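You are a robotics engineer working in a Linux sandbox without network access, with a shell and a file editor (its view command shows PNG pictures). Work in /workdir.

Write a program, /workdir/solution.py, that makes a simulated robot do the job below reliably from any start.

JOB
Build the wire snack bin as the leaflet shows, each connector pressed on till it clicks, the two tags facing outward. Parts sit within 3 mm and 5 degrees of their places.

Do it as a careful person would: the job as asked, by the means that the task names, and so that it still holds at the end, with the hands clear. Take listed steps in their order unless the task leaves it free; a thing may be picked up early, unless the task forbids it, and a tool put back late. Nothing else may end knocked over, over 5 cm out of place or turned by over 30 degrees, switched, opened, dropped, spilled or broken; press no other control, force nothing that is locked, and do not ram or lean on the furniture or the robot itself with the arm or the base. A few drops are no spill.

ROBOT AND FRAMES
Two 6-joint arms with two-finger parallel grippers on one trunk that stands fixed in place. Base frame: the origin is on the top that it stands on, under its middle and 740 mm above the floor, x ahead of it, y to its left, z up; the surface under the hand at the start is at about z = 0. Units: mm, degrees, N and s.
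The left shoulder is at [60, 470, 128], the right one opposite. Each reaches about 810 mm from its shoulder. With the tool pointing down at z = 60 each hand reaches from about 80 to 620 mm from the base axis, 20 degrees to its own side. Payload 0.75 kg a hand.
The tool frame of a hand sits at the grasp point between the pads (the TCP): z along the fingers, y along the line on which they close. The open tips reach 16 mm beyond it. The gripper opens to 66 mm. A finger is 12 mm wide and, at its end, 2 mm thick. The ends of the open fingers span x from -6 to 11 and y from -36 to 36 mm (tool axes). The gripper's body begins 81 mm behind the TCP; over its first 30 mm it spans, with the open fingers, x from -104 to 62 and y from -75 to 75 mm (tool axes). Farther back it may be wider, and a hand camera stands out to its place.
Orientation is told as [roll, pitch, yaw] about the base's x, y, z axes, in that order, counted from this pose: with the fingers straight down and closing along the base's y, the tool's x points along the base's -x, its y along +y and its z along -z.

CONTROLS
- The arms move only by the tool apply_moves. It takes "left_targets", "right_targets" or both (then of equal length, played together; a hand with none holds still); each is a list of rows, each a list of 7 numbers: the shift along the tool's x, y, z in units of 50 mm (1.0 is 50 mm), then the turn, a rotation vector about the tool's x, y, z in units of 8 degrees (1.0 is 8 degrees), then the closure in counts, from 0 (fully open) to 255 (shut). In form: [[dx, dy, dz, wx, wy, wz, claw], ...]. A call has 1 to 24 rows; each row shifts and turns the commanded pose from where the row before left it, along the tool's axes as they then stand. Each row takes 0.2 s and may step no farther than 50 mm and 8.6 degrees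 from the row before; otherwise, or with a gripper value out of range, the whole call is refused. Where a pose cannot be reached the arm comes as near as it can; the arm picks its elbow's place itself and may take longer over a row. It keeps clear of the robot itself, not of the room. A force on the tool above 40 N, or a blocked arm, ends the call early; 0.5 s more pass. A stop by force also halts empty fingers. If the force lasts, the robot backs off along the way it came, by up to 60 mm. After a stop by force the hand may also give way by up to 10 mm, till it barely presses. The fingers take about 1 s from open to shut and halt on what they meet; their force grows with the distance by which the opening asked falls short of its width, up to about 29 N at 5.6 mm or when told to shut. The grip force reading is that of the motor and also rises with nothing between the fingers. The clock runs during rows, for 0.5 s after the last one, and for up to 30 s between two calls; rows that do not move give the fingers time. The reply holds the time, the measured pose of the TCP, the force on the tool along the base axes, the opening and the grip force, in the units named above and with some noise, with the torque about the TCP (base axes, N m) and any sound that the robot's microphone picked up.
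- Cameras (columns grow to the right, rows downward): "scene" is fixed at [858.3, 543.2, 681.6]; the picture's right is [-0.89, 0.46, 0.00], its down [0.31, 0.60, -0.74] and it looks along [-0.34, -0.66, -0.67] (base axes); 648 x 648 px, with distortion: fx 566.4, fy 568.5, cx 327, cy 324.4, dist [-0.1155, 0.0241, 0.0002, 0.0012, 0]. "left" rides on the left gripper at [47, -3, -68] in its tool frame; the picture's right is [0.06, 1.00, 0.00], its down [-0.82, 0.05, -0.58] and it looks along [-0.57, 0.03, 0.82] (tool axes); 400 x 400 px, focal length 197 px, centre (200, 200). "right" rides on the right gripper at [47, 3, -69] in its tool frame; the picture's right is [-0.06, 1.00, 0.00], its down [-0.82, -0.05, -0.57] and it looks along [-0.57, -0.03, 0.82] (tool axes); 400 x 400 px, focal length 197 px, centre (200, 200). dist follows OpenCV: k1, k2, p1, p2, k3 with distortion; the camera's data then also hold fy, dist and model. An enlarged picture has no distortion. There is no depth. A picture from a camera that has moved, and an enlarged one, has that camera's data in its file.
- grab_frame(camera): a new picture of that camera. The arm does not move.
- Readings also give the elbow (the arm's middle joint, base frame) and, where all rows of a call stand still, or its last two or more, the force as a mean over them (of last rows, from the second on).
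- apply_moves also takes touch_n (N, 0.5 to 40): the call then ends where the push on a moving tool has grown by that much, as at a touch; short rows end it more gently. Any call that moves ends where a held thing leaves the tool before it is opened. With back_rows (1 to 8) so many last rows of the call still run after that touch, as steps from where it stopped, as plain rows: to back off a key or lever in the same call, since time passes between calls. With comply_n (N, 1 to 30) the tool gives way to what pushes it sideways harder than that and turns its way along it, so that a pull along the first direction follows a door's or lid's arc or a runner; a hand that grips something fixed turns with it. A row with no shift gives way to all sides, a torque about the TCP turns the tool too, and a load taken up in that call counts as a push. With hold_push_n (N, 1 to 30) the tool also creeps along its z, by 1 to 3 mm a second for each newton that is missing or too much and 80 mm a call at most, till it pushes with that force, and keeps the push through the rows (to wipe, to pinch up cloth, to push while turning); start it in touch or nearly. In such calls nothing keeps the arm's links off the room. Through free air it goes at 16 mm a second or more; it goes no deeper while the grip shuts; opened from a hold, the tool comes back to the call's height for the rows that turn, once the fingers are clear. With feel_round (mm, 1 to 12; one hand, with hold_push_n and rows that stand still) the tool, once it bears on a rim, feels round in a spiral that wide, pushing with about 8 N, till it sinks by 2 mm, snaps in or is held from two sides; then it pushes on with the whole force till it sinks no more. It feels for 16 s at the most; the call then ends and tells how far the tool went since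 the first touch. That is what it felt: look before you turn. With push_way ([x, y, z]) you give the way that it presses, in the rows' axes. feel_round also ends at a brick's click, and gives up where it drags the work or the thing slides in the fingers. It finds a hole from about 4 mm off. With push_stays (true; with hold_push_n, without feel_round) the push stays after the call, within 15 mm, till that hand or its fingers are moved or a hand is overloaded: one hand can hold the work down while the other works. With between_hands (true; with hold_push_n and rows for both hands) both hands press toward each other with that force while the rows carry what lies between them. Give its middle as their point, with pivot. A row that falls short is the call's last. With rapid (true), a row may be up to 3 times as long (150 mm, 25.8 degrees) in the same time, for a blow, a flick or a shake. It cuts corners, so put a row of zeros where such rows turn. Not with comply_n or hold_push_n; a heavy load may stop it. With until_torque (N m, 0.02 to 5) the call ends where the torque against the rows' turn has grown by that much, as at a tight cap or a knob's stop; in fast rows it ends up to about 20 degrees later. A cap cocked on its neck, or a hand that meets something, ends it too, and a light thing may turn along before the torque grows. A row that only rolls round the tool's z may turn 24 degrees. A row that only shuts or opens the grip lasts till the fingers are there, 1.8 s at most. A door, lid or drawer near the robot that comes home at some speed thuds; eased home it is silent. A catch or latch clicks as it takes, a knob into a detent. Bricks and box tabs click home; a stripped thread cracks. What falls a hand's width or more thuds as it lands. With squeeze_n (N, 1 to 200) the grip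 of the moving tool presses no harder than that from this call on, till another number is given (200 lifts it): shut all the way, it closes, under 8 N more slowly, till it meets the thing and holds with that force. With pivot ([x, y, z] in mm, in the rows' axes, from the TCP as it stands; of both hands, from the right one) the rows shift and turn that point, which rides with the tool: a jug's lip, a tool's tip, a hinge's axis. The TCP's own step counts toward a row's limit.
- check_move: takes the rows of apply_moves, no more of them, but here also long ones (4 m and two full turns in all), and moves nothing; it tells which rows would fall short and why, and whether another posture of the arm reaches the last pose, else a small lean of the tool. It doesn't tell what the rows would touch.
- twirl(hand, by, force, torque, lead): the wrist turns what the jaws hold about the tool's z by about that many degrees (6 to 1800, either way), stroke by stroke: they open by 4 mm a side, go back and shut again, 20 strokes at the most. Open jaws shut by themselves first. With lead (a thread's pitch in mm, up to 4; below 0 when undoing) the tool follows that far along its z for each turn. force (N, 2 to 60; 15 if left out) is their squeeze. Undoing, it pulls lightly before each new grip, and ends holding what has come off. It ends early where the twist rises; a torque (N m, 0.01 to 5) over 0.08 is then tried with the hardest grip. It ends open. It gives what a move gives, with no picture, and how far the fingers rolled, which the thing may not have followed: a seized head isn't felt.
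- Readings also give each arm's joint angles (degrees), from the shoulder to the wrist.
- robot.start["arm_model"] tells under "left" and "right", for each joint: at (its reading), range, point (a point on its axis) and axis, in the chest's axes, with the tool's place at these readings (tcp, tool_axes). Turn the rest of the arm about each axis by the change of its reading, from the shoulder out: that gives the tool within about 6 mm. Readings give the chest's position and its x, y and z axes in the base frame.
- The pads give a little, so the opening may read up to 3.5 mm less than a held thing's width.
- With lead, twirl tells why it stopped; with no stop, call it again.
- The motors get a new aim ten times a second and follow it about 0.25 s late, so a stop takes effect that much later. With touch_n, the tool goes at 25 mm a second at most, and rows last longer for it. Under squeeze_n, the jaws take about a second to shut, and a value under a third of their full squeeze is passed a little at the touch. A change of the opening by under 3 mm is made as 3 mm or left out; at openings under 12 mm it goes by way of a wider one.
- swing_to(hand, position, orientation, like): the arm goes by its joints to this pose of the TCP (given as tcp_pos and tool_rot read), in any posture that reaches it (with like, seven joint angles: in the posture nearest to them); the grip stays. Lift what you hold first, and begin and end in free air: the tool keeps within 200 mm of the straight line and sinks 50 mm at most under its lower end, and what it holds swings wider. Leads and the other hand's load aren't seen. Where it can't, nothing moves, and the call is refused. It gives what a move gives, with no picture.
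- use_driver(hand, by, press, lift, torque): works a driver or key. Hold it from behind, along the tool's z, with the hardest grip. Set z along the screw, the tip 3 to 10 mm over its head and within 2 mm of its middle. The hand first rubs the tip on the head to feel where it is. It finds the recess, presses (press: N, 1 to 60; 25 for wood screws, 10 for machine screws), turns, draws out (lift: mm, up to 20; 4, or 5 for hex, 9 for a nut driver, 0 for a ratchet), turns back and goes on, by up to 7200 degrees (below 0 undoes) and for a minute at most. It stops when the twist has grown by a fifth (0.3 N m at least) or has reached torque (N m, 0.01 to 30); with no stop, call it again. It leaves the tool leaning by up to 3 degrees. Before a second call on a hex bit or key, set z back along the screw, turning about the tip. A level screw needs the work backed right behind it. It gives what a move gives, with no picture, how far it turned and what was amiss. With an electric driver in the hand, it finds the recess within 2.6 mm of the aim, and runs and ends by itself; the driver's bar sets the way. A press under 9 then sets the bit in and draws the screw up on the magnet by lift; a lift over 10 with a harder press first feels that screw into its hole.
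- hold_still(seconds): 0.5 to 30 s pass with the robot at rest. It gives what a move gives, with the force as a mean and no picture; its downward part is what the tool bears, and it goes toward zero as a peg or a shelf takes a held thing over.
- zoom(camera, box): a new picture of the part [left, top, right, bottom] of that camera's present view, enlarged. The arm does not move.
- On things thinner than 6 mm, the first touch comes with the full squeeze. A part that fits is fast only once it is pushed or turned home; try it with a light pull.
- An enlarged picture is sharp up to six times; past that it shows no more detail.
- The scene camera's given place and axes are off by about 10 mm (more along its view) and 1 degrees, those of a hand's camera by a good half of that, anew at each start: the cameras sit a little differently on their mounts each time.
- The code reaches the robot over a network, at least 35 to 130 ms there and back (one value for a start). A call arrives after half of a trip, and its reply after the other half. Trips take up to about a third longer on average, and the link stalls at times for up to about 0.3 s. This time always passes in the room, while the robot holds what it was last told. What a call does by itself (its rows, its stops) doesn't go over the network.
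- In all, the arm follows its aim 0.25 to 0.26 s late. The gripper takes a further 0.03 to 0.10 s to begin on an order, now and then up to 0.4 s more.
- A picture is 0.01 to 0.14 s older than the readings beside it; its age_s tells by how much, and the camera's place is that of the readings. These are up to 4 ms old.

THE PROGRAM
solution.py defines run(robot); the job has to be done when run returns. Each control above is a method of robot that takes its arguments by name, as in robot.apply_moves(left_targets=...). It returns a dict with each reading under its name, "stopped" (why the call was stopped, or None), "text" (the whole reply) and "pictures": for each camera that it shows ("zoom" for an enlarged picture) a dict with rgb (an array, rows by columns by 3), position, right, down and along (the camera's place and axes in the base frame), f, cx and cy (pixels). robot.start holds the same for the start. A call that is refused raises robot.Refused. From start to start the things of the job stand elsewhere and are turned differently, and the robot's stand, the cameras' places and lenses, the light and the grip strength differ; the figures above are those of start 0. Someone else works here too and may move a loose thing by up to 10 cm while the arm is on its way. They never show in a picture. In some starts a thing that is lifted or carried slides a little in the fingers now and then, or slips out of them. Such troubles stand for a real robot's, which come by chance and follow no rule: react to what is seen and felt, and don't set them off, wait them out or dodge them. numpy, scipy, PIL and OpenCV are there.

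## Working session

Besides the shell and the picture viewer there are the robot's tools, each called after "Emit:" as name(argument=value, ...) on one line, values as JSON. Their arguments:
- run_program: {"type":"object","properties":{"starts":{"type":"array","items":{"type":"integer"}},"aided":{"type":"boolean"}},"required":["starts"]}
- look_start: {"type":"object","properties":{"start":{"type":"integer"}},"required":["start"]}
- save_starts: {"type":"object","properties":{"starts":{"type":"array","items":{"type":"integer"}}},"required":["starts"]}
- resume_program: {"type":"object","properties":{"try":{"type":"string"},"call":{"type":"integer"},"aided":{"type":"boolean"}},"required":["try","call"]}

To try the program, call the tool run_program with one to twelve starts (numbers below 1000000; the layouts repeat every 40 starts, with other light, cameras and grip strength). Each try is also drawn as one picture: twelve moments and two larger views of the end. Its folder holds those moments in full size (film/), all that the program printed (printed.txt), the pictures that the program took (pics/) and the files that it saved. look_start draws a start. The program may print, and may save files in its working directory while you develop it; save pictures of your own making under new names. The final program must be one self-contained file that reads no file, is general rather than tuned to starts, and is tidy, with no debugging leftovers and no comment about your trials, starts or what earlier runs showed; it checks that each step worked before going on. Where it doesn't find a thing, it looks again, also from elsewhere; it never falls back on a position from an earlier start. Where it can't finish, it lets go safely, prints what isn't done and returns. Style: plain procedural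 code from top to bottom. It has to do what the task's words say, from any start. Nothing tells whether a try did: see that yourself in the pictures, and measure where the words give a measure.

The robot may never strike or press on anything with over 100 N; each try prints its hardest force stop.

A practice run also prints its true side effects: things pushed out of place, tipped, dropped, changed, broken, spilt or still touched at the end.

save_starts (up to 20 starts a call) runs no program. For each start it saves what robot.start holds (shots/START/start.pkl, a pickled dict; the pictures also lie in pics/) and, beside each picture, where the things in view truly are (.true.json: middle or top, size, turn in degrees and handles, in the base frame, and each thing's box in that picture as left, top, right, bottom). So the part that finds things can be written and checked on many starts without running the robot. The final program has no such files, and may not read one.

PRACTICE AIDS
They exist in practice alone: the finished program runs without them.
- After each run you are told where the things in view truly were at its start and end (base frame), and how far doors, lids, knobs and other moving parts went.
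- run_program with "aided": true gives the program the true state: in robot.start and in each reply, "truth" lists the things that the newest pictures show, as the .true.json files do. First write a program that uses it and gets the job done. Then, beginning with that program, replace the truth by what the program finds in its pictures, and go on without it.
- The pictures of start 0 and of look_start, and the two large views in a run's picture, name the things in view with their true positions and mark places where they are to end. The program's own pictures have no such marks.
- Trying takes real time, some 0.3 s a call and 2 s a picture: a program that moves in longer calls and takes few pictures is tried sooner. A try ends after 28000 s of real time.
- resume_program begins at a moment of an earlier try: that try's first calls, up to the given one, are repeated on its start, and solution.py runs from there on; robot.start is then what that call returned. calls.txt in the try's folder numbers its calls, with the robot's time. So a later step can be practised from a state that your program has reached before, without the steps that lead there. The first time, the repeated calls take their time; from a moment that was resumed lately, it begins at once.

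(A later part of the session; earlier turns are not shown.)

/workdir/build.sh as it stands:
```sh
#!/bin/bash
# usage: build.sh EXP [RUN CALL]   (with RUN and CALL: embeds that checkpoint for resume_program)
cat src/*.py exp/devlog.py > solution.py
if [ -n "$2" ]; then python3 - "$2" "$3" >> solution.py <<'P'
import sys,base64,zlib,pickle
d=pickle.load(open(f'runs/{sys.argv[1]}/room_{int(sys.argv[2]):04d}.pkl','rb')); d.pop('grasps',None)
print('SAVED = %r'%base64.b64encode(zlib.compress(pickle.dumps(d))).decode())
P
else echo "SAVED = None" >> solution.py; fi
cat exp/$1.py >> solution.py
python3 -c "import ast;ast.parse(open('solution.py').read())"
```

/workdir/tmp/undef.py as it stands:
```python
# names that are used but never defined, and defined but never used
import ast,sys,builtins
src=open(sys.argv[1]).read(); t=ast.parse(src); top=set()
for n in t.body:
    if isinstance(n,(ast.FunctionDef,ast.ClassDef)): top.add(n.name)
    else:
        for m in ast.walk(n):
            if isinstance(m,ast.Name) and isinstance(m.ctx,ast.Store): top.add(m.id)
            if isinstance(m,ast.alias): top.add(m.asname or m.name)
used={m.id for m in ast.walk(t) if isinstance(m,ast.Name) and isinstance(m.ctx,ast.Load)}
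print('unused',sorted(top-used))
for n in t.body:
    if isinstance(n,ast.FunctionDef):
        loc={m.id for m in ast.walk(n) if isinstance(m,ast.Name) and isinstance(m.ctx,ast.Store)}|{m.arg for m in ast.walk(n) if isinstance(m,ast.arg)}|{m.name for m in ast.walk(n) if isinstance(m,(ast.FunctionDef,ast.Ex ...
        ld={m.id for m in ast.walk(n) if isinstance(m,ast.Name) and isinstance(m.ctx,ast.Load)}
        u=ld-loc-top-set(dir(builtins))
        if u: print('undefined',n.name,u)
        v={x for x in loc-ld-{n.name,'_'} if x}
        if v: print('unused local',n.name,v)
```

```bash
cd /workdir && ./build.sh e13 && python3 tmp/undef.py solution.py; cp -r src src_032; df -h . | tail -1; du -sh runs
```

```text
unused ['_os', 'run']
unused local stray_wires {'lines'}
/dev/vda        252G   13G   69G  16% /
11G	runs
```

Emit:
run_program(starts=[86,87,92,94,95,96,97,98,99,120,121,122], aided=true)

```text
start 86: the program ran to its end; ended at 1550 s after 1267 calls; force stops 0; side effects: none; picture: runs/032_start86/film.png
truly, at the start (base frame, mm): wire bin floor middle [415.0, -16.0, 10.0], turned 100.0 degrees; wire grid middle [579.0, -301.0, 67.0], turned 82.0 degrees; wire grid middle [542.0, -296.0, 67.0], turned 82.0 degrees; wire grid middle [505.0, -291.0, 67.0], turned 82.0 degrees; wire grid middle [469.0, -286.0, 67.0], turned 82.0 degrees; wire grid middle [432.0, -281.0, 67.0], turned 82.0 degrees; wire grid middle [396.0, -276.0, 67.0], turned 82.0 degrees; wire grid middle [359.0, -271.0, 67.0], turned 82.0 degrees; sweet tag middle [371.0, 344.0, 36.0], turned 94.0 degrees; salty tag middle [377.0, 254.0, 36.0], turned 94.0 degrees; slotted connector middle [615.0, 230.0, 16.0], turned -1.0 degrees; slotted connector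 middle [590.0, 358.0, 19.0], turned -28.0 degrees; slotted connector middle [502.0, 222.0, 19.0], turned -44.0 degrees; slotted connector middle [501.0, 347.0, 19.0], turned 169.0 degrees; slotted connector middle [424.0, 232.0, 19.0], turned 16.0 degrees; slotted connector middle [431.0, 343.0, 19.0], turned -141.0 degrees
truly, at the end (base frame, mm): wire bin floor middle [418.0, -17.0, 10.0], turned 99.0 degrees; wire grid middle [346.0, 35.0, 63.0], turned 99.0 degrees; wire grid middle [366.0, -88.0, 63.0], turned 99.0 degrees; wire grid middle [398.0, 107.0, 63.0], turned 99.0 degrees; wire grid middle [418.0, -17.0, 63.0], turned 9.0 degrees; wire grid middle [437.0, -140.0, 63.0], turned 9.0 degrees; wire grid middle [470.0, 55.0, 63.0], turned 99.0 degrees; wire grid middle [489.0, -69.0, 63.0], turned 99.0 degrees; sweet tag middle [346.0, 36.0, 112.0], turned -80.0 degrees; salty tag middle [366.0, -88.0, 112.0], turned -81.0 degrees; slotted connector middle [460.0, 117.0, 116.0], turned -81.0 degrees; slotted connector middle [479.0, -7.0, 116.0], turned -81.0 degrees; slotted connector middle [356.0, -26.0, 116.0], turned 9.0 degrees; slotted connector middle [336.0, 97.0, 116.0], turned -172.0 degrees; slotted connector middle [376.0, -150.0, 116.0], turned -81.0 degrees; slotted connector middle [499.0, -130.0, 116.0], turned 99.0 degrees
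Setback: the left arm was stopped: stopped in row 1 (left hand): the held thing left the tool; the commanded pose is now the measured one.
Setback: the tag is not where it should be.

start 87: the program ran to its end; ended at 1458 s after 1171 calls; force stops 0; side effects: none; picture: runs/032_start87/film.png
truly, at the start (base frame, mm): wire bin floor middle [478.0, 51.0, 10.0], turned -162.0 degrees; wire grid middle [589.0, -199.0, 67.0], turned 89.0 degrees; wire grid middle [552.0, -198.0, 67.0], turned 89.0 degrees; wire grid middle [515.0, -197.0, 67.0], turned 89.0 degrees; wire grid middle [478.0, -197.0, 67.0], turned 89.0 degrees; wire grid middle [441.0, -196.0, 67.0], turned 89.0 degrees; wire grid middle [404.0, -196.0, 67.0], turned 89.0 degrees; wire grid middle [367.0, -195.0, 67.0], turned 89.0 degrees; sweet tag middle [375.0, 355.0, 36.0], turned 90.0 degrees; salty tag middle [419.0, 418.0, 6.0], turned 6.0 degrees; slotted connector middle [585.0, 231.0, 19.0], turned -86.0 degrees; slotted connector middle [352.0, 237.0, 19.0], turned 134.0 degrees; slotted connector middle [504.0, 232.0, 19.0], turned 107.0 degrees; slotted connector middle [502.0, 329.0, 19.0], turned 79.0 degrees; slotted connector middle [424.0, 274.0, 19.0], turned 20.0 degrees; slotted connector middle [435.0, 350.0, 19.0], turned -145.0 degrees
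truly, at the end (base frame, mm): wire bin floor middle [481.0, 70.0, 10.0], turned -163.0 degrees; wire grid middle [522.0, 148.0, 63.0], turned -163.0 degrees; wire grid middle [403.0, 111.0, 63.0], turned 107.0 degrees; wire grid middle [600.0, 107.0, 63.0], turned 107.0 degrees; wire grid middle [481.0, 70.0, 63.0], turned -61.0 degrees; wire grid middle [361.0, 33.0, 63.0], turned -62.0 degrees; wire grid middle [559.0, 28.0, 63.0], turned -61.0 degrees; wire grid middle [439.0, -8.0, 63.0], turned 17.0 degrees; sweet tag middle [522.0, 148.0, 112.0], turned -163.0 degrees; salty tag middle [404.0, 111.0, 112.0], turned -164.0 degrees; slotted connector middle [499.0, 10.0, 116.0], turned -73.0 degrees; slotted connector middle [582.0, 166.0, 116.0], turned 107.0 degrees; slotted connector middle [380.0, -27.0, 116.0], turned 107.0 degrees; slotted connector middle [462.0, 129.0, 116.0], turned 107.0 degrees; slotted connector middle [619.0, 47.0, 116.0], turned 107.0 degrees; slotted connector middle [343.0, 93.0, 116.0], turned -163.0 degrees
solution.py:2111: UserWarning: Gimbal lock detected. Setting third angle to zero since it is not possible to uniquely determine all angles.
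  step = plan(room, thing, seat)
solution.py:1942: UserWarning: Gimbal lock detected. Setting third angle to zero since it is not possible to uniquely determine all angles.
  travel(room, giver, joints_for(giver.side, step.place @ inverse(giver.grip)))

start 92: the program ran to its end; ended at 1751 s after 1297 calls; force stops 0; side effects: none; picture: runs/032_start92/film.png
truly, at the start (base frame, mm): wire bin floor middle [513.0, 114.0, 10.0], turned -39.0 degrees; wire grid middle [591.0, -207.0, 67.0], turned 73.0 degrees; wire grid middle [556.0, -196.0, 67.0], turned 73.0 degrees; wire grid middle [521.0, -185.0, 67.0], turned 73.0 degrees; wire grid middle [485.0, -175.0, 67.0], turned 73.0 degrees; wire grid middle [450.0, -164.0, 67.0], turned 73.0 degrees; wire grid middle [415.0, -153.0, 67.0], turned 73.0 degrees; wire grid middle [379.0, -142.0, 67.0], turned 73.0 degrees; sweet tag middle [375.0, 455.0, 36.0], turned 90.0 degrees; salty tag middle [412.0, 318.0, 14.0], turned 25.0 degrees; slotted connector middle [586.0, 409.0, 19.0], turned 82.0 degrees; slotted connector middle [585.0, 477.0, 19.0], turned 45.0 degrees; slotted connector middle [511.0, 461.0, 19.0], turned 171.0 degrees; slotted connector middle [455.0, 497.0, 19.0], turned -109.0 degrees; slotted connector middle [435.0, 370.0, 19.0], turned -170.0 degrees; slotted connector middle [428.0, 428.0, 19.0], turned -42.0 degrees
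truly, at the end (base frame, mm): wire bin floor middle [489.0, 127.0, 10.0], turned -70.0 degrees; wire grid middle [409.0, 165.0, 63.0], turned 110.0 degrees; wire grid middle [451.0, 48.0, 63.0], turned -70.0 degrees; wire grid middle [446.0, 245.0, 63.0], turned -149.0 degrees; wire grid middle [488.0, 127.0, 63.0], turned 31.0 degrees; wire grid middle [531.0, 10.0, 63.0], turned 110.0 degrees; wire grid middle [526.0, 207.0, 63.0], turned 20.0 degrees; wire grid middle [569.0, 90.0, 63.0], turned -149.0 degrees; sweet tag middle [409.0, 165.0, 112.0], turned -70.0 degrees; salty tag middle [451.0, 48.0, 112.0], turned -70.0 degrees; slotted connector middle [388.0, 224.0, 116.0], turned 110.0 degrees; slotted connector middle [505.0, 266.0, 116.0], turned 20.0 degrees; slotted connector middle [547.0, 149.0, 116.0], turned -160.0 degrees; slotted connector middle [430.0, 106.0, 116.0], turned -160.0 degrees; slotted connector middle [590.0, 31.0, 116.0], turned -70.0 degrees; slotted connector middle [472.0, -11.0, 116.0], turned -161.0 degrees
solution.py:1942: UserWarning: Gimbal lock detected. Setting third angle to zero since it is not possible to uniquely determine all angles.
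  travel(room, giver, joints_for(giver.side, step.place @ inverse(giver.grip)))
Setback: the floor is not where it should be.
Setback: the tag does not come free.

start 94: the program ran to its end; ended at 1983 s after 1657 calls; force stops 0; side effects: none; picture: runs/032_start94/film.png
truly, at the start (base frame, mm): wire bin floor middle [531.0, -108.0, 10.0], turned -46.0 degrees; wire grid middle [661.0, -386.0, 67.0], turned 85.0 degrees; wire grid middle [624.0, -382.0, 67.0], turned 85.0 degrees; wire grid middle [587.0, -379.0, 67.0], turned 85.0 degrees; wire grid middle [550.0, -375.0, 67.0], turned 85.0 degrees; wire grid middle [513.0, -372.0, 67.0], turned 85.0 degrees; wire grid middle [476.0, -368.0, 67.0], turned 85.0 degrees; wire grid middle [440.0, -365.0, 67.0], turned 85.0 degrees; sweet tag middle [425.0, 255.0, 36.0], turned 90.0 degrees; salty tag middle [506.0, 105.0, 6.0], turned 151.0 degrees; slotted connector middle [650.0, 170.0, 19.0], turned -69.0 degrees; slotted connector middle [398.0, 110.0, 16.0], turned 113.0 degrees; slotted connector middle [544.0, 194.0, 19.0], turned -3.0 degrees; slotted connector middle [572.0, 292.0, 19.0], turned 111.0 degrees; slotted connector middle [485.0, 170.0, 19.0], turned -170.0 degrees; slotted connector middle [473.0, 258.0, 19.0], turned 132.0 degrees
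truly, at the end (base frame, mm): wire bin floor middle [507.0, -96.0, 10.0], turned -31.0 degrees; wire grid middle [422.0, -117.0, 63.0], turned -121.0 degrees; wire grid middle [528.0, -181.0, 63.0], turned -121.0 degrees; wire grid middle [400.0, -31.0, 63.0], turned 70.0 degrees; wire grid middle [507.0, -96.0, 63.0], turned 59.0 degrees; wire grid middle [614.0, -161.0, 63.0], turned 70.0 degrees; wire grid middle [486.0, -10.0, 63.0], turned 149.0 degrees; wire grid middle [593.0, -74.0, 63.0], turned 71.0 degrees; sweet tag middle [422.0, -117.0, 112.0], turned -31.0 degrees; salty tag middle [527.0, -181.0, 112.0], turned -31.0 degrees; slotted connector middle [433.0, 23.0, 116.0], turned -121.0 degrees; slotted connector middle [647.0, -107.0, 116.0], turned 59.0 degrees; slotted connector middle [540.0, -42.0, 116.0], turned -121.0 degrees; slotted connector middle [368.0, -84.0, 116.0], turned -31.0 degrees; slotted connector middle [582.0, -214.0, 116.0], turned 59.0 degrees; slotted connector middle [475.0, -149.0, 116.0], turned -31.0 degrees

start 95: the program ran to its end; ended at 1531 s after 1215 calls; force stops 0; side effects: none; picture: runs/032_start95/film.png
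truly, at the start (base frame, mm): wire bin floor middle [448.0, 116.0, 10.0], turned -167.0 degrees; wire grid middle [606.0, -196.0, 67.0], turned 97.0 degrees; wire grid middle [569.0, -201.0, 67.0], turned 97.0 degrees; wire grid middle [533.0, -205.0, 67.0], turned 97.0 degrees; wire grid middle [496.0, -209.0, 67.0], turned 97.0 degrees; wire grid middle [459.0, -213.0, 67.0], turned 97.0 degrees; wire grid middle [422.0, -218.0, 67.0], turned 97.0 degrees; wire grid middle [386.0, -222.0, 67.0], turned 97.0 degrees; sweet tag middle [375.0, 405.0, 36.0], turned 90.0 degrees; salty tag middle [375.0, 315.0, 36.0], turned 90.0 degrees; slotted connector middle [512.0, 461.0, 16.0], turned -65.0 degrees; slotted connector middle [602.0, 348.0, 19.0], turned 161.0 degrees; slotted connector middle [517.0, 335.0, 19.0], turned -12.0 degrees; slotted connector middle [505.0, 400.0, 19.0], turned 165.0 degrees; slotted connector middle [456.0, 342.0, 19.0], turned -18.0 degrees; slotted connector middle [437.0, 425.0, 19.0], turned -171.0 degrees
truly, at the end (base frame, mm): wire bin floor middle [447.0, 105.0, 10.0], turned -162.0 degrees; wire grid middle [487.0, 183.0, 63.0], turned 18.0 degrees; wire grid middle [369.0, 145.0, 63.0], turned 108.0 degrees; wire grid middle [566.0, 144.0, 63.0], turned 108.0 degrees; wire grid middle [447.0, 105.0, 63.0], turned -60.0 degrees; wire grid middle [328.0, 66.0, 63.0], turned -61.0 degrees; wire grid middle [526.0, 65.0, 63.0], turned -60.0 degrees; wire grid middle [407.0, 26.0, 63.0], turned -72.0 degrees; sweet tag middle [488.0, 183.0, 112.0], turned -162.0 degrees; salty tag middle [368.0, 145.0, 112.0], turned -163.0 degrees; slotted connector middle [428.0, 164.0, 116.0], turned -162.0 degrees; slotted connector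 middle [547.0, 203.0, 116.0], turned 108.0 degrees; slotted connector middle [467.0, 45.0, 116.0], turned 18.0 degrees; slotted connector middle [585.0, 84.0, 116.0], turned -162.0 degrees; slotted connector middle [309.0, 125.0, 116.0], turned 19.0 degrees; slotted connector middle [348.0, 7.0, 116.0], turned -72.0 degrees

start 96: the program ran to its end; ended at 1581 s after 1225 calls; force stops 0; side effects: none; picture: runs/032_start96/film.png
truly, at the start (base frame, mm): wire bin floor middle [507.0, 86.0, 10.0], turned 171.0 degrees; wire grid middle [641.0, -168.0, 67.0], turned 99.0 degrees; wire grid middle [605.0, -174.0, 67.0], turned 99.0 degrees; wire grid middle [568.0, -180.0, 67.0], turned 99.0 degrees; wire grid middle [532.0, -185.0, 67.0], turned 99.0 degrees; wire grid middle [495.0, -191.0, 67.0], turned 99.0 degrees; wire grid middle [459.0, -197.0, 67.0], turned 99.0 degrees; wire grid middle [422.0, -203.0, 67.0], turned 99.0 degrees; sweet tag middle [425.0, 405.0, 36.0], turned 90.0 degrees; salty tag middle [425.0, 315.0, 36.0], turned 90.0 degrees; slotted connector middle [559.0, 461.0, 16.0], turned 179.0 degrees; slotted connector middle [627.0, 435.0, 19.0], turned 19.0 degrees; slotted connector middle [563.0, 299.0, 19.0], turned -102.0 degrees; slotted connector middle [555.0, 400.0, 19.0], turned 165.0 degrees; slotted connector middle [483.0, 297.0, 19.0], turned -71.0 degrees; slotted connector middle [475.0, 393.0, 19.0], turned -151.0 degrees
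truly, at the end (base frame, mm): wire bin floor middle [490.0, 102.0, 10.0], turned -178.0 degrees; wire grid middle [550.0, 167.0, 63.0], turned 92.0 degrees; wire grid middle [425.0, 162.0, 63.0], turned 2.0 degrees; wire grid middle [490.0, 102.0, 63.0], turned -88.0 degrees; wire grid middle [615.0, 107.0, 63.0], turned 92.0 degrees; wire grid middle [365.0, 97.0, 63.0], turned 104.0 degrees; wire grid middle [555.0, 42.0, 63.0], turned -77.0 degrees; wire grid middle [430.0, 37.0, 63.0], turned -178.0 degrees; sweet tag middle [551.0, 167.0, 112.0], turned -178.0 degrees; salty tag middle [424.0, 162.0, 112.0], turned -177.0 degrees; slotted connector middle [367.0, 35.0, 116.0], turned -178.0 degrees; slotted connector middle [362.0, 159.0, 116.0], turned 2.0 degrees; slotted connector middle [612.0, 169.0, 116.0], turned -178.0 degrees; slotted connector middle [492.0, 40.0, 116.0], turned 92.0 degrees; slotted connector middle [617.0, 44.0, 116.0], turned 2.0 degrees; slotted connector middle [487.0, 164.0, 116.0], turned -177.0 degrees
solution.py:2111: UserWarning: Gimbal lock detected. Setting third angle to zero since it is not possible to uniquely determine all angles.
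  step = plan(room, thing, seat)

start 97: the program ran to its end; ended at 691 s after 630 calls; force stops 0; side effects: none; picture: runs/032_start97/film.png
truly, at the start (base frame, mm): wire bin floor middle [499.0, 43.0, 10.0], turned -122.0 degrees; wire grid middle [652.0, -249.0, 67.0], turned 90.0 degrees; wire grid middle [615.0, -250.0, 67.0], turned 90.0 degrees; wire grid middle [578.0, -250.0, 67.0], turned 90.0 degrees; wire grid middle [541.0, -250.0, 67.0], turned 90.0 degrees; wire grid middle [504.0, -250.0, 67.0], turned 90.0 degrees; wire grid middle [467.0, -250.0, 67.0], turned 90.0 degrees; wire grid middle [430.0, -250.0, 67.0], turned 90.0 degrees; sweet tag middle [458.0, 411.0, 14.0], turned 95.0 degrees; salty tag middle [425.0, 315.0, 36.0], turned 90.0 degrees; slotted connector middle [649.0, 281.0, 19.0], turned -21.0 degrees; slotted connector middle [654.0, 365.0, 19.0], turned 98.0 degrees; slotted connector middle [555.0, 320.0, 19.0], turned 140.0 degrees; slotted connector middle [564.0, 422.0, 19.0], turned -153.0 degrees; slotted connector middle [487.0, 340.0, 19.0], turned -81.0 degrees; slotted connector middle [503.0, 400.0, 19.0], turned -69.0 degrees
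truly, at the end (base frame, mm): wire bin floor middle [483.0, 41.0, 10.0], turned -98.0 degrees; wire grid middle [652.0, -249.0, 67.0], turned 90.0 degrees; wire grid middle [615.0, -250.0, 67.0], turned 90.0 degrees; wire grid middle [578.0, -250.0, 67.0], turned 90.0 degrees; wire grid middle [501.0, 164.0, 63.0], turned 2.0 degrees; wire grid middle [466.0, -83.0, 63.0], turned -8.0 degrees; wire grid middle [554.0, 94.0, 63.0], turned 82.0 degrees; wire grid middle [537.0, -30.0, 63.0], turned -178.0 degrees; sweet tag middle [458.0, 411.0, 14.0], turned 95.0 degrees; salty tag middle [425.0, 315.0, 36.0], turned 90.0 degrees; slotted connector middle [649.0, 281.0, 19.0], turned -21.0 degrees; slotted connector middle [654.0, 365.0, 19.0], turned 98.0 degrees; slotted connector middle [555.0, 320.0, 19.0], turned 140.0 degrees; slotted connector middle [564.0, 422.0, 19.0], turned -153.0 degrees; slotted connector middle [487.0, 340.0, 19.0], turned -81.0 degrees; slotted connector middle [503.0, 400.0, 19.0], turned -69.0 degrees
Setback: no grasp brings the grid to its place.
Setback: no grasp brings the grid to its place.
Setback: no grasp brings the grid to its place.
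Setback: no grasp brings the grid to its place.
Setback: no grasp brings the grid to its place.
Setback: no grasp brings the grid to its place.
Setback: no grasp brings the grid to its place.
Setback: no grasp brings the grid to its place.
Setback: no grasp brings the grid to its place.
Setback: no grasp brings the grid to its place.
Setback: no grasp brings the grid to its place.
Setback: no grasp brings the grid to its place.
Setback: no grasp brings the grid to its place.
Setback: no grasp brings the grid to its place.
Setback: no grasp brings the grid to its place.
Setback: no grasp brings the grid to its place.

start 98: the program ran to its end; ended at 1879 s after 1415 calls; force stops 0; side effects: none; picture: runs/032_start98/film.png
truly, at the start (base frame, mm): wire bin floor middle [515.0, -6.0, 10.0], turned -113.0 degrees; wire grid middle [598.0, -281.0, 67.0], turned 87.0 degrees; wire grid middle [561.0, -279.0, 67.0], turned 87.0 degrees; wire grid middle [524.0, -277.0, 67.0], turned 87.0 degrees; wire grid middle [487.0, -274.0, 67.0], turned 87.0 degrees; wire grid middle [450.0, -272.0, 67.0], turned 87.0 degrees; wire grid middle [413.0, -270.0, 67.0], turned 87.0 degrees; wire grid middle [376.0, -268.0, 67.0], turned 87.0 degrees; sweet tag middle [375.0, 355.0, 36.0], turned 90.0 degrees; salty tag middle [375.0, 265.0, 36.0], turned 90.0 degrees; slotted connector middle [581.0, 234.0, 19.0], turned -106.0 degrees; slotted connector middle [575.0, 350.0, 19.0], turned 115.0 degrees; slotted connector middle [505.0, 270.0, 19.0], turned 140.0 degrees; slotted connector middle [505.0, 350.0, 19.0], turned 165.0 degrees; slotted connector middle [435.0, 270.0, 19.0], turned -170.0 degrees; slotted connector middle [435.0, 350.0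, 19.0], turned -145.0 degrees
truly, at the end (base frame, mm): wire bin floor middle [527.0, -12.0, 10.0], turned -111.0 degrees; wire grid middle [491.0, 69.0, 63.0], turned 159.0 degrees; wire grid middle [447.0, -48.0, 63.0], turned 69.0 degrees; wire grid middle [572.0, 105.0, 63.0], turned 159.0 degrees; wire grid middle [527.0, -12.0, 63.0], turned 159.0 degrees; wire grid middle [482.0, -129.0, 63.0], turned -21.0 degrees; wire grid middle [608.0, 24.0, 63.0], turned 170.0 degrees; wire grid middle [563.0, -93.0, 63.0], turned 69.0 degrees; sweet tag middle [491.0, 69.0, 112.0], turned -111.0 degrees; salty tag middle [446.0, -48.0, 112.0], turned -111.0 degrees; slotted connector middle [585.0, -35.0, 116.0], turned 159.0 degrees; slotted connector middle [630.0, 82.0, 116.0], turned 159.0 degrees; slotted connector middle [424.0, -106.0, 116.0], turned 159.0 degrees; slotted connector middle [469.0, 10.0, 116.0], turned 159.0 degrees; slotted connector middle [541.0, -151.0, 116.0], turned 159.0 degrees; slotted connector middle [514.0, 127.0, 116.0], turned 159.0 degrees
Setback: the tag does not go onto its seat.

start 99: the program ran to its end; ended at 2509 s after 1995 calls; force stops 0; side effects: none; picture: runs/032_start99/film.png
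truly, at the start (base frame, mm): wire bin floor middle [500.0, -52.0, 10.0], turned -178.0 degrees; wire grid middle [593.0, -290.0, 67.0], turned 98.0 degrees; wire grid middle [557.0, -295.0, 67.0], turned 98.0 degrees; wire grid middle [520.0, -300.0, 67.0], turned 98.0 degrees; wire grid middle [484.0, -305.0, 67.0], turned 98.0 degrees; wire grid middle [447.0, -311.0, 67.0], turned 98.0 degrees; wire grid middle [410.0, -316.0, 67.0], turned 98.0 degrees; wire grid middle [374.0, -321.0, 67.0], turned 98.0 degrees; sweet tag middle [368.0, 367.0, 36.0], turned 89.0 degrees; salty tag middle [366.0, 277.0, 36.0], turned 89.0 degrees; slotted connector middle [595.0, 269.0, 19.0], turned 37.0 degrees; slotted connector middle [606.0, 345.0, 16.0], turned 25.0 degrees; slotted connector middle [480.0, 246.0, 19.0], turned 180.0 degrees; slotted connector middle [486.0, 332.0, 19.0], turned 22.0 degrees; slotted connector middle [426.0, 280.0, 19.0], turned -171.0 degrees; slotted connector middle [428.0, 334.0, 19.0], turned -83.0 degrees
truly, at the end (base frame, mm): wire bin floor middle [464.0, -43.0, 10.0], turned -173.0 degrees; wire grid middle [518.0, 27.0, 63.0], turned -83.0 degrees; wire grid middle [394.0, 12.0, 63.0], turned 7.0 degrees; wire grid middle [588.0, -28.0, 63.0], turned -174.0 degrees; wire grid middle [463.0, -42.0, 63.0], turned -72.0 degrees; wire grid middle [339.0, -57.0, 63.0], turned 97.0 degrees; wire grid middle [533.0, -97.0, 63.0], turned -84.0 degrees; wire grid middle [409.0, -112.0, 63.0], turned 7.0 degrees; sweet tag middle [518.0, 26.0, 112.0], turned -173.0 degrees; salty tag middle [395.0, 12.0, 112.0], turned -173.0 degrees; slotted connector middle [580.0, 34.0, 116.0], turned 97.0 degrees; slotted connector middle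 [595.0, -90.0, 116.0], turned 7.0 degrees; slotted connector middle [456.0, 20.0, 116.0], turned -83.0 degrees; slotted connector middle [332.0, 5.0, 116.0], turned -83.0 degrees; slotted connector middle [471.0, -105.0, 116.0], turned 7.0 degrees; slotted connector middle [347.0, -119.0, 116.0], turned -173.0 degrees
Setback: the left hand meets something.
Setback: the connector does not click.
Setback: the connector does not click.
Setback: the connector does not click.
Setback: the floor is not where it should be.
Setback: the floor is not where it should be.
Setback: the connector does not click.
solution.py:2111: UserWarning: Gimbal lock detected. Setting third angle to zero since it is not possible to uniquely determine all angles.
  step = plan(room, thing, seat)
Setback: the connector is not where it should be.
Setback: the connector does not click.
Setback: the connector does not click.
Setback: the connector does not click.
Setback: the connector does not click.

start 120: the program ran to its end; ended at 1805 s after 1410 calls; force stops 0; side effects: none; picture: runs/032_start120/film.png
truly, at the start (base frame, mm): wire bin floor middle [519.0, -90.0, 10.0], turned -112.0 degrees; wire grid middle [632.0, -361.0, 67.0], turned 88.0 degrees; wire grid middle [595.0, -360.0, 67.0], turned 88.0 degrees; wire grid middle [558.0, -358.0, 67.0], turned 88.0 degrees; wire grid middle [521.0, -357.0, 67.0], turned 88.0 degrees; wire grid middle [484.0, -355.0, 67.0], turned 88.0 degrees; wire grid middle [447.0, -354.0, 67.0], turned 88.0 degrees; wire grid middle [410.0, -352.0, 67.0], turned 88.0 degrees; sweet tag middle [425.0, 255.0, 36.0], turned 90.0 degrees; salty tag middle [444.0, 123.0, 14.0], turned 73.0 degrees; slotted connector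 middle [678.0, 118.0, 10.0], turned 148.0 degrees; slotted connector middle [666.0, 268.0, 16.0], turned -68.0 degrees; slotted connector middle [594.0, 137.0, 19.0], turned 58.0 degrees; slotted connector middle [563.0, 269.0, 19.0], turned -129.0 degrees; slotted connector middle [537.0, 150.0, 19.0], turned -177.0 degrees; slotted connector middle [469.0, 224.0, 19.0], turned -132.0 degrees
truly, at the end (base frame, mm): wire bin floor middle [478.0, -90.0, 10.0], turned -111.0 degrees; wire grid middle [442.0, -9.0, 63.0], turned -111.0 degrees; wire grid middle [397.0, -126.0, 63.0], turned -21.0 degrees; wire grid middle [522.0, 27.0, 63.0], turned -21.0 degrees; wire grid middle [478.0, -90.0, 63.0], turned -9.0 degrees; wire grid middle [434.0, -207.0, 63.0], turned -21.0 degrees; wire grid middle [559.0, -53.0, 63.0], turned -21.0 degrees; wire grid middle [514.0, -170.0, 63.0], turned 69.0 degrees; sweet tag middle [441.0, -9.0, 112.0], turned -112.0 degrees; salty tag middle [398.0, -125.0, 112.0], turned -111.0 degrees; slotted connector middle [464.0, 49.0, 116.0], turned 69.0 degrees; slotted connector middle [419.0, -67.0, 116.0], turned -111.0 degrees; slotted connector middle [581.0, 5.0, 116.0], turned 69.0 degrees; slotted connector middle [536.0, -112.0, 116.0], turned 159.0 degrees; slotted connector middle [492.0, -229.0, 116.0], turned 69.0 degrees; slotted connector middle [375.0, -184.0, 116.0], turned 159.0 degrees
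Setback: the connector does not click.

start 121: the program ran to its end; ended at 1778 s after 1372 calls; force stops 0; side effects: none; picture: runs/032_start121/film.png
truly, at the start (base frame, mm): wire bin floor middle [506.0, -3.0, 10.0], turned -172.0 degrees; wire grid middle [604.0, -286.0, 67.0], turned 90.0 degrees; wire grid middle [567.0, -286.0, 67.0], turned 90.0 degrees; wire grid middle [530.0, -286.0, 67.0], turned 90.0 degrees; wire grid middle [493.0, -286.0, 67.0], turned 90.0 degrees; wire grid middle [456.0, -285.0, 67.0], turned 90.0 degrees; wire grid middle [419.0, -285.0, 67.0], turned 90.0 degrees; wire grid middle [382.0, -285.0, 67.0], turned 90.0 degrees; sweet tag middle [507.0, 401.0, 14.0], turned -148.0 degrees; salty tag middle [524.0, 235.0, 14.0], turned -1.0 degrees; slotted connector middle [336.0, 354.0, 16.0], turned -99.0 degrees; slotted connector middle [612.0, 236.0, 17.0], turned -48.0 degrees; slotted connector middle [473.0, 270.0, 19.0], turned 136.0 degrees; slotted connector middle [378.0, 212.0, 16.0], turned -5.0 degrees; slotted connector middle [478.0, 331.0, 19.0], turned -105.0 degrees; slotted connector middle [406.0, 387.0, 19.0], turned -81.0 degrees
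truly, at the end (base frame, mm): wire bin floor middle [489.0, -7.0, 10.0], turned -173.0 degrees; wire grid middle [544.0, 62.0, 63.0], turned -173.0 degrees; wire grid middle [419.0, 47.0, 63.0], turned -173.0 degrees; wire grid middle [489.0, -8.0, 63.0], turned -72.0 degrees; wire grid middle [613.0, 8.0, 63.0], turned 97.0 degrees; wire grid middle [365.0, -23.0, 63.0], turned 97.0 degrees; wire grid middle [558.0, -62.0, 63.0], turned -71.0 degrees; wire grid middle [434.0, -77.0, 63.0], turned 7.0 degrees; sweet tag middle [544.0, 62.0, 112.0], turned -173.0 degrees; salty tag middle [420.0, 48.0, 112.0], turned -173.0 degrees; slotted connector middle [481.0, 55.0, 116.0], turned 7.0 degrees; slotted connector middle [606.0, 70.0, 116.0], turned -83.0 degrees; slotted connector middle [373.0, -84.0, 116.0], turned 98.0 degrees; slotted connector middle [621.0, -54.0, 116.0], turned -173.0 degrees; slotted connector middle [497.0, -69.0, 116.0], turned -83.0 degrees; slotted connector middle [357.0, 40.0, 116.0], turned -174.0 degrees
solution.py:2111: UserWarning: Gimbal lock detected. Setting third angle to zero since it is not possible to uniquely determine all angles.
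  step = plan(room, thing, seat)

start 122: the program ran to its end; ended at 1678 s after 1297 calls; force stops 0; side effects: none; picture: runs/032_start122/film.png
truly, at the start (base frame, mm): wire bin floor middle [492.0, 25.0, 10.0], turned 148.0 degrees; wire grid middle [580.0, -259.0, 67.0], turned 99.0 degrees; wire grid middle [544.0, -265.0, 67.0], turned 99.0 degrees; wire grid middle [507.0, -271.0, 67.0], turned 99.0 degrees; wire grid middle [471.0, -277.0, 67.0], turned 99.0 degrees; wire grid middle [434.0, -283.0, 67.0], turned 99.0 degrees; wire grid middle [398.0, -289.0, 67.0], turned 99.0 degrees; wire grid middle [361.0, -295.0, 67.0], turned 99.0 degrees; sweet tag middle [450.0, 267.0, 14.0], turned -112.0 degrees; salty tag middle [404.0, 294.0, 14.0], turned 96.0 degrees; slotted connector middle [604.0, 231.0, 19.0], turned -172.0 degrees; slotted connector middle [596.0, 394.0, 19.0], turned 25.0 degrees; slotted connector middle [501.0, 236.0, 19.0], turned 81.0 degrees; slotted connector middle [515.0, 302.0, 19.0], turned -92.0 degrees; slotted connector middle [504.0, 371.0, 19.0], turned 89.0 degrees; slotted connector middle [412.0, 406.0, 16.0], turned 177.0 degrees
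truly, at the end (base frame, mm): wire bin floor middle [463.0, 26.0, 10.0], turned 147.0 degrees; wire grid middle [443.0, 113.0, 63.0], turned -33.0 degrees; wire grid middle [549.0, 45.0, 63.0], turned 147.0 degrees; wire grid middle [357.0, 94.0, 63.0], turned -111.0 degrees; wire grid middle [462.0, 26.0, 63.0], turned -111.0 degrees; wire grid middle [568.0, -41.0, 63.0], turned 149.0 degrees; wire grid middle [376.0, 7.0, 63.0], turned -123.0 degrees; wire grid middle [482.0, -60.0, 63.0], turned 57.0 degrees; sweet tag middle [548.0, 45.0, 112.0], turned 148.0 degrees; salty tag middle [444.0, 112.0, 112.0], turned 147.0 degrees; slotted connector middle [429.0, -26.0, 116.0], turned 147.0 degrees; slotted connector middle [534.0, -94.0, 116.0], turned 58.0 degrees; slotted connector middle [602.0, 12.0, 116.0], turned 58.0 degrees; slotted connector middle [324.0, 41.0, 116.0], turned -123.0 degrees; slotted connector middle [496.0, 79.0, 116.0], turned -33.0 degrees; slotted connector middle [391.0, 146.0, 116.0], turned 57.0 degrees
solution.py:2111: UserWarning: Gimbal lock detected. Setting third angle to zero since it is not possible to uniquely determine all angles.
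  step = plan(room, thing, seat)
```

```bash
cd /workdir && grep -n "floor place\|STEP\|plan \|SETBACK\|search" runs/032_start97/log.txt | grep -v "search floor \(left\|right\)" | cut -c1-250 | head -50; tail -3 runs/032_start97/log.txt | cut -c1-200
```

```text
3:[9|19|2] search floor scene 5 339.0 1.0 [514.5, 33.2, 6.4, -1.4, 0.1, 58.3]
4:[10|31|4] search rack scene 5 632.3 0.96 [547.8, -252.9, -0.1, -0.0, -0.2, 0.9]
5:[11|55|11] search leaflet scene 5 206.76 0.79 [315.3, 107.0, -0.6, 0.1, 0.3, -4.2]
6:[12|65|13] search board scene 5 38.7 0.58 [522.5, 358.3, -0.1, -0.1, -0.1, 1.5]
83:[69|356|58] floor place 11.88 [-8.0, 12.7, 0.0, -0.0, -0.1, 24.0] [485.4, 42.6, 0.1, 0.1, -0.0, -98.1]
84:[69|356|58] STEP slide right [-125.0, 62.5] [381.0, -29.9, 25.0, -179.9, -0.1, -77.1]
89:[93|406|59] search floor scene 5 336.0 1.0 [484.3, 40.7, 0.6, -0.3, -0.1, 81.8]
90:[93|407|60] plan grid cost 3.05 of 9 [[431.5, -251.0, 66.5, -0.1, 0.0, 90.2], ['right', 465, [-47.6, 0.0, 38.2, 180.0, -45.0, 0.0]], [536.9, -30.1, 63.8, 109.0, 89.7, 10.9]]
91:[93|407|60] STEP pick grid right
96:[107|428|61] plan grid cost 1.51 of 8 [['right', 465, [-47.8, -0.0, 37.5, 180.0, -45.0, 0.0]], [536.9, -30.1, 63.8, 109.0, 89.7, 10.9]]
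97:[107|428|61] STEP fit grid right
116:[148|497|63] plan grid cost 4.11 of 9 [[470.2, -251.3, 66.1, 0.2, -0.3, 90.4], ['right', 28, [-9.5, 0.0, 49.3, 180.0, -15.0, 180.0]], ['left', 180, [48.6, 0.0, -14.4, 0.0, -60.0, 0.0]], [554.6, 92.6, 63.3, -179.9, -0.2, 81.9]]
117:[148|497|63] STEP pick grid right
122:[164|516|64] plan grid cost 3.04 of 8 [['right', 28, [-9.1, -0.0, 50.2, 180.0, -15.0, 180.0]], ['left', 180, [48.6, 0.0, -14.4, 0.0, -60.0, 0.0]], [554.6, 92.6, 63.3, -179.9, -0.2, 81.9]]
123:[164|516|64] STEP hand over grid right
134:[192|573|65] plan grid cost 1.31 of 8 [['left', 180, [46.6, -0.0, -13.6, 0.0, -60.0, 0.0]], [554.6, 92.6, 63.3, -179.9, -0.2, 81.9]]
135:[192|573|65] STEP fit grid left
158:[235|643|68] plan grid cost 2.21 of 9 [[506.4, -250.2, 65.3, 0.0, -0.1, 90.4], ['right', 24, [-12.9, 0.0, 49.3, 180.0, 15.0, 180.0]], [465.8, -83.5, 60.4, 0.1, 0.1, -8.2]]
159:[235|643|68] STEP pick grid right
164:[249|660|68] plan grid cost 1.1 of 8 [['right', 24, [-12.2, -0.0, 48.2, 180.0, 15.0, 180.0]], [465.8, -83.5, 60.4, 0.1, 0.1, -8.2]]
165:[249|660|68] STEP fit grid right
184:[284|721|72] plan grid cost inf of 9 [[484.6, 41.1, 63.0, -0.0, 0.1, -7.9]]
185:[284|721|72] SETBACK no grasp brings the grid to its place 
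188:[289|731|72] search floor scene 5 521.9 0.92 [485.4, 40.7, 0.9, 0.3, 0.2, -97.9]
189:[290|733|73] search rack scene 5 601.04 0.96 [542.4, -250.9, -0.3, 0.1, -0.2, 0.3]
190:[291|734|73] search board scene 5 32.33 0.58 [526.4, 359.5, 1.3, 0.6, -0.3, 0.1]
205:[306|752|77] plan grid cost inf of 9 [[485.1, 40.9, 60.8, 0.1, 0.2, -8.0]]
206:[306|752|77] SETBACK no grasp brings the grid to its place 
208:[307|754|77] search floor scene 5 537.25 0.93 [485.6, 40.7, 1.0, 0.2, 0.2, -97.9]
209:[308|756|78] search rack scene 5 593.29 0.96 [542.5, -250.8, -0.2, 0.1, -0.2, 0.3]
210:[309|758|79] search board scene 5 20.88 0.46 [525.7, 359.9, 0.9, 0.3, -0.0, 0.5]
225:[324|777|82] plan grid cost inf of 9 [[485.0, 40.8, 60.8, 0.1, 0.2, -8.0]]
226:[324|777|82] SETBACK no grasp brings the grid to its place 
228:[325|780|83] search floor scene 5 533.82 0.92 [485.5, 40.7, 0.9, 0.2, 0.2, -97.9]
229:[326|782|84] search rack scene 5 595.21 0.96 [542.5, -250.8, -0.2, 0.1, -0.2, 0.3]
230:[327|784|84] search board scene 5 13.97 0.38 [526.6, 359.1, 1.4, 0.2, -0.2, 0.6]
245:[342|803|89] plan grid cost inf of 9 [[484.7, 40.7, 60.6, 0.0, 0.2, -8.0]]
246:[342|803|89] SETBACK no grasp brings the grid to its place 
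248:[343|806|89] search floor scene 5 541.83 0.93 [485.4, 40.7, 0.8, 0.2, 0.2, -97.9]
249:[344|808|90] search rack scene 5 597.12 0.96 [542.5, -250.8, -0.2, 0.1, -0.2, 0.3]
250:[345|810|91] search board scene 5 26.81 0.53 [526.1, 359.7, 1.2, 0.5, 0.0, 0.2]
265:[360|833|96] plan grid cost inf of 9 [[484.5, 40.7, 60.6, 0.0, 0.2, -8.0]]
266:[360|833|96] SETBACK no grasp brings the grid to its place 
268:[361|837|96] search floor scene 5 535.39 0.93 [485.4, 40.7, 0.8, 0.2, 0.2, -97.9]
269:[362|839|97] search rack scene 5 602.89 0.96 [542.4, -250.8, -0.2, 0.1, -0.2, 0.3]
270:[363|842|98] search board scene 5 11.8 0.35 [527.3, 358.3, 2.1, 0.7, -0.2, 0.1]
285:[378|862|102] plan grid cost inf of 9 [[484.3, 40.6, 60.5, 0.0, 0.3, -8.1]]
286:[378|862|102] SETBACK no grasp brings the grid to its place 
288:[379|864|103] search floor scene 5 544.21 0.93 [485.4, 40.7, 0.8, 0.2, 0.2, -97.9]
289:[380|867|104] search rack scene 5 591.38 0.95 [542.4, -250.8, -0.2, 0.1, -0.2, 0.3]
[630|1274|171] SETBACK no grasp brings the grid to its place 
[630|1274|171] CHECKPOINT setback
[630|1274|171] END [['grid', None], ['grid', None], ['grid', None], ['connector', None], ['connector', None], ['connector', None], ['connector', None], ['connector', None], ['connector', None], ['tag'
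```

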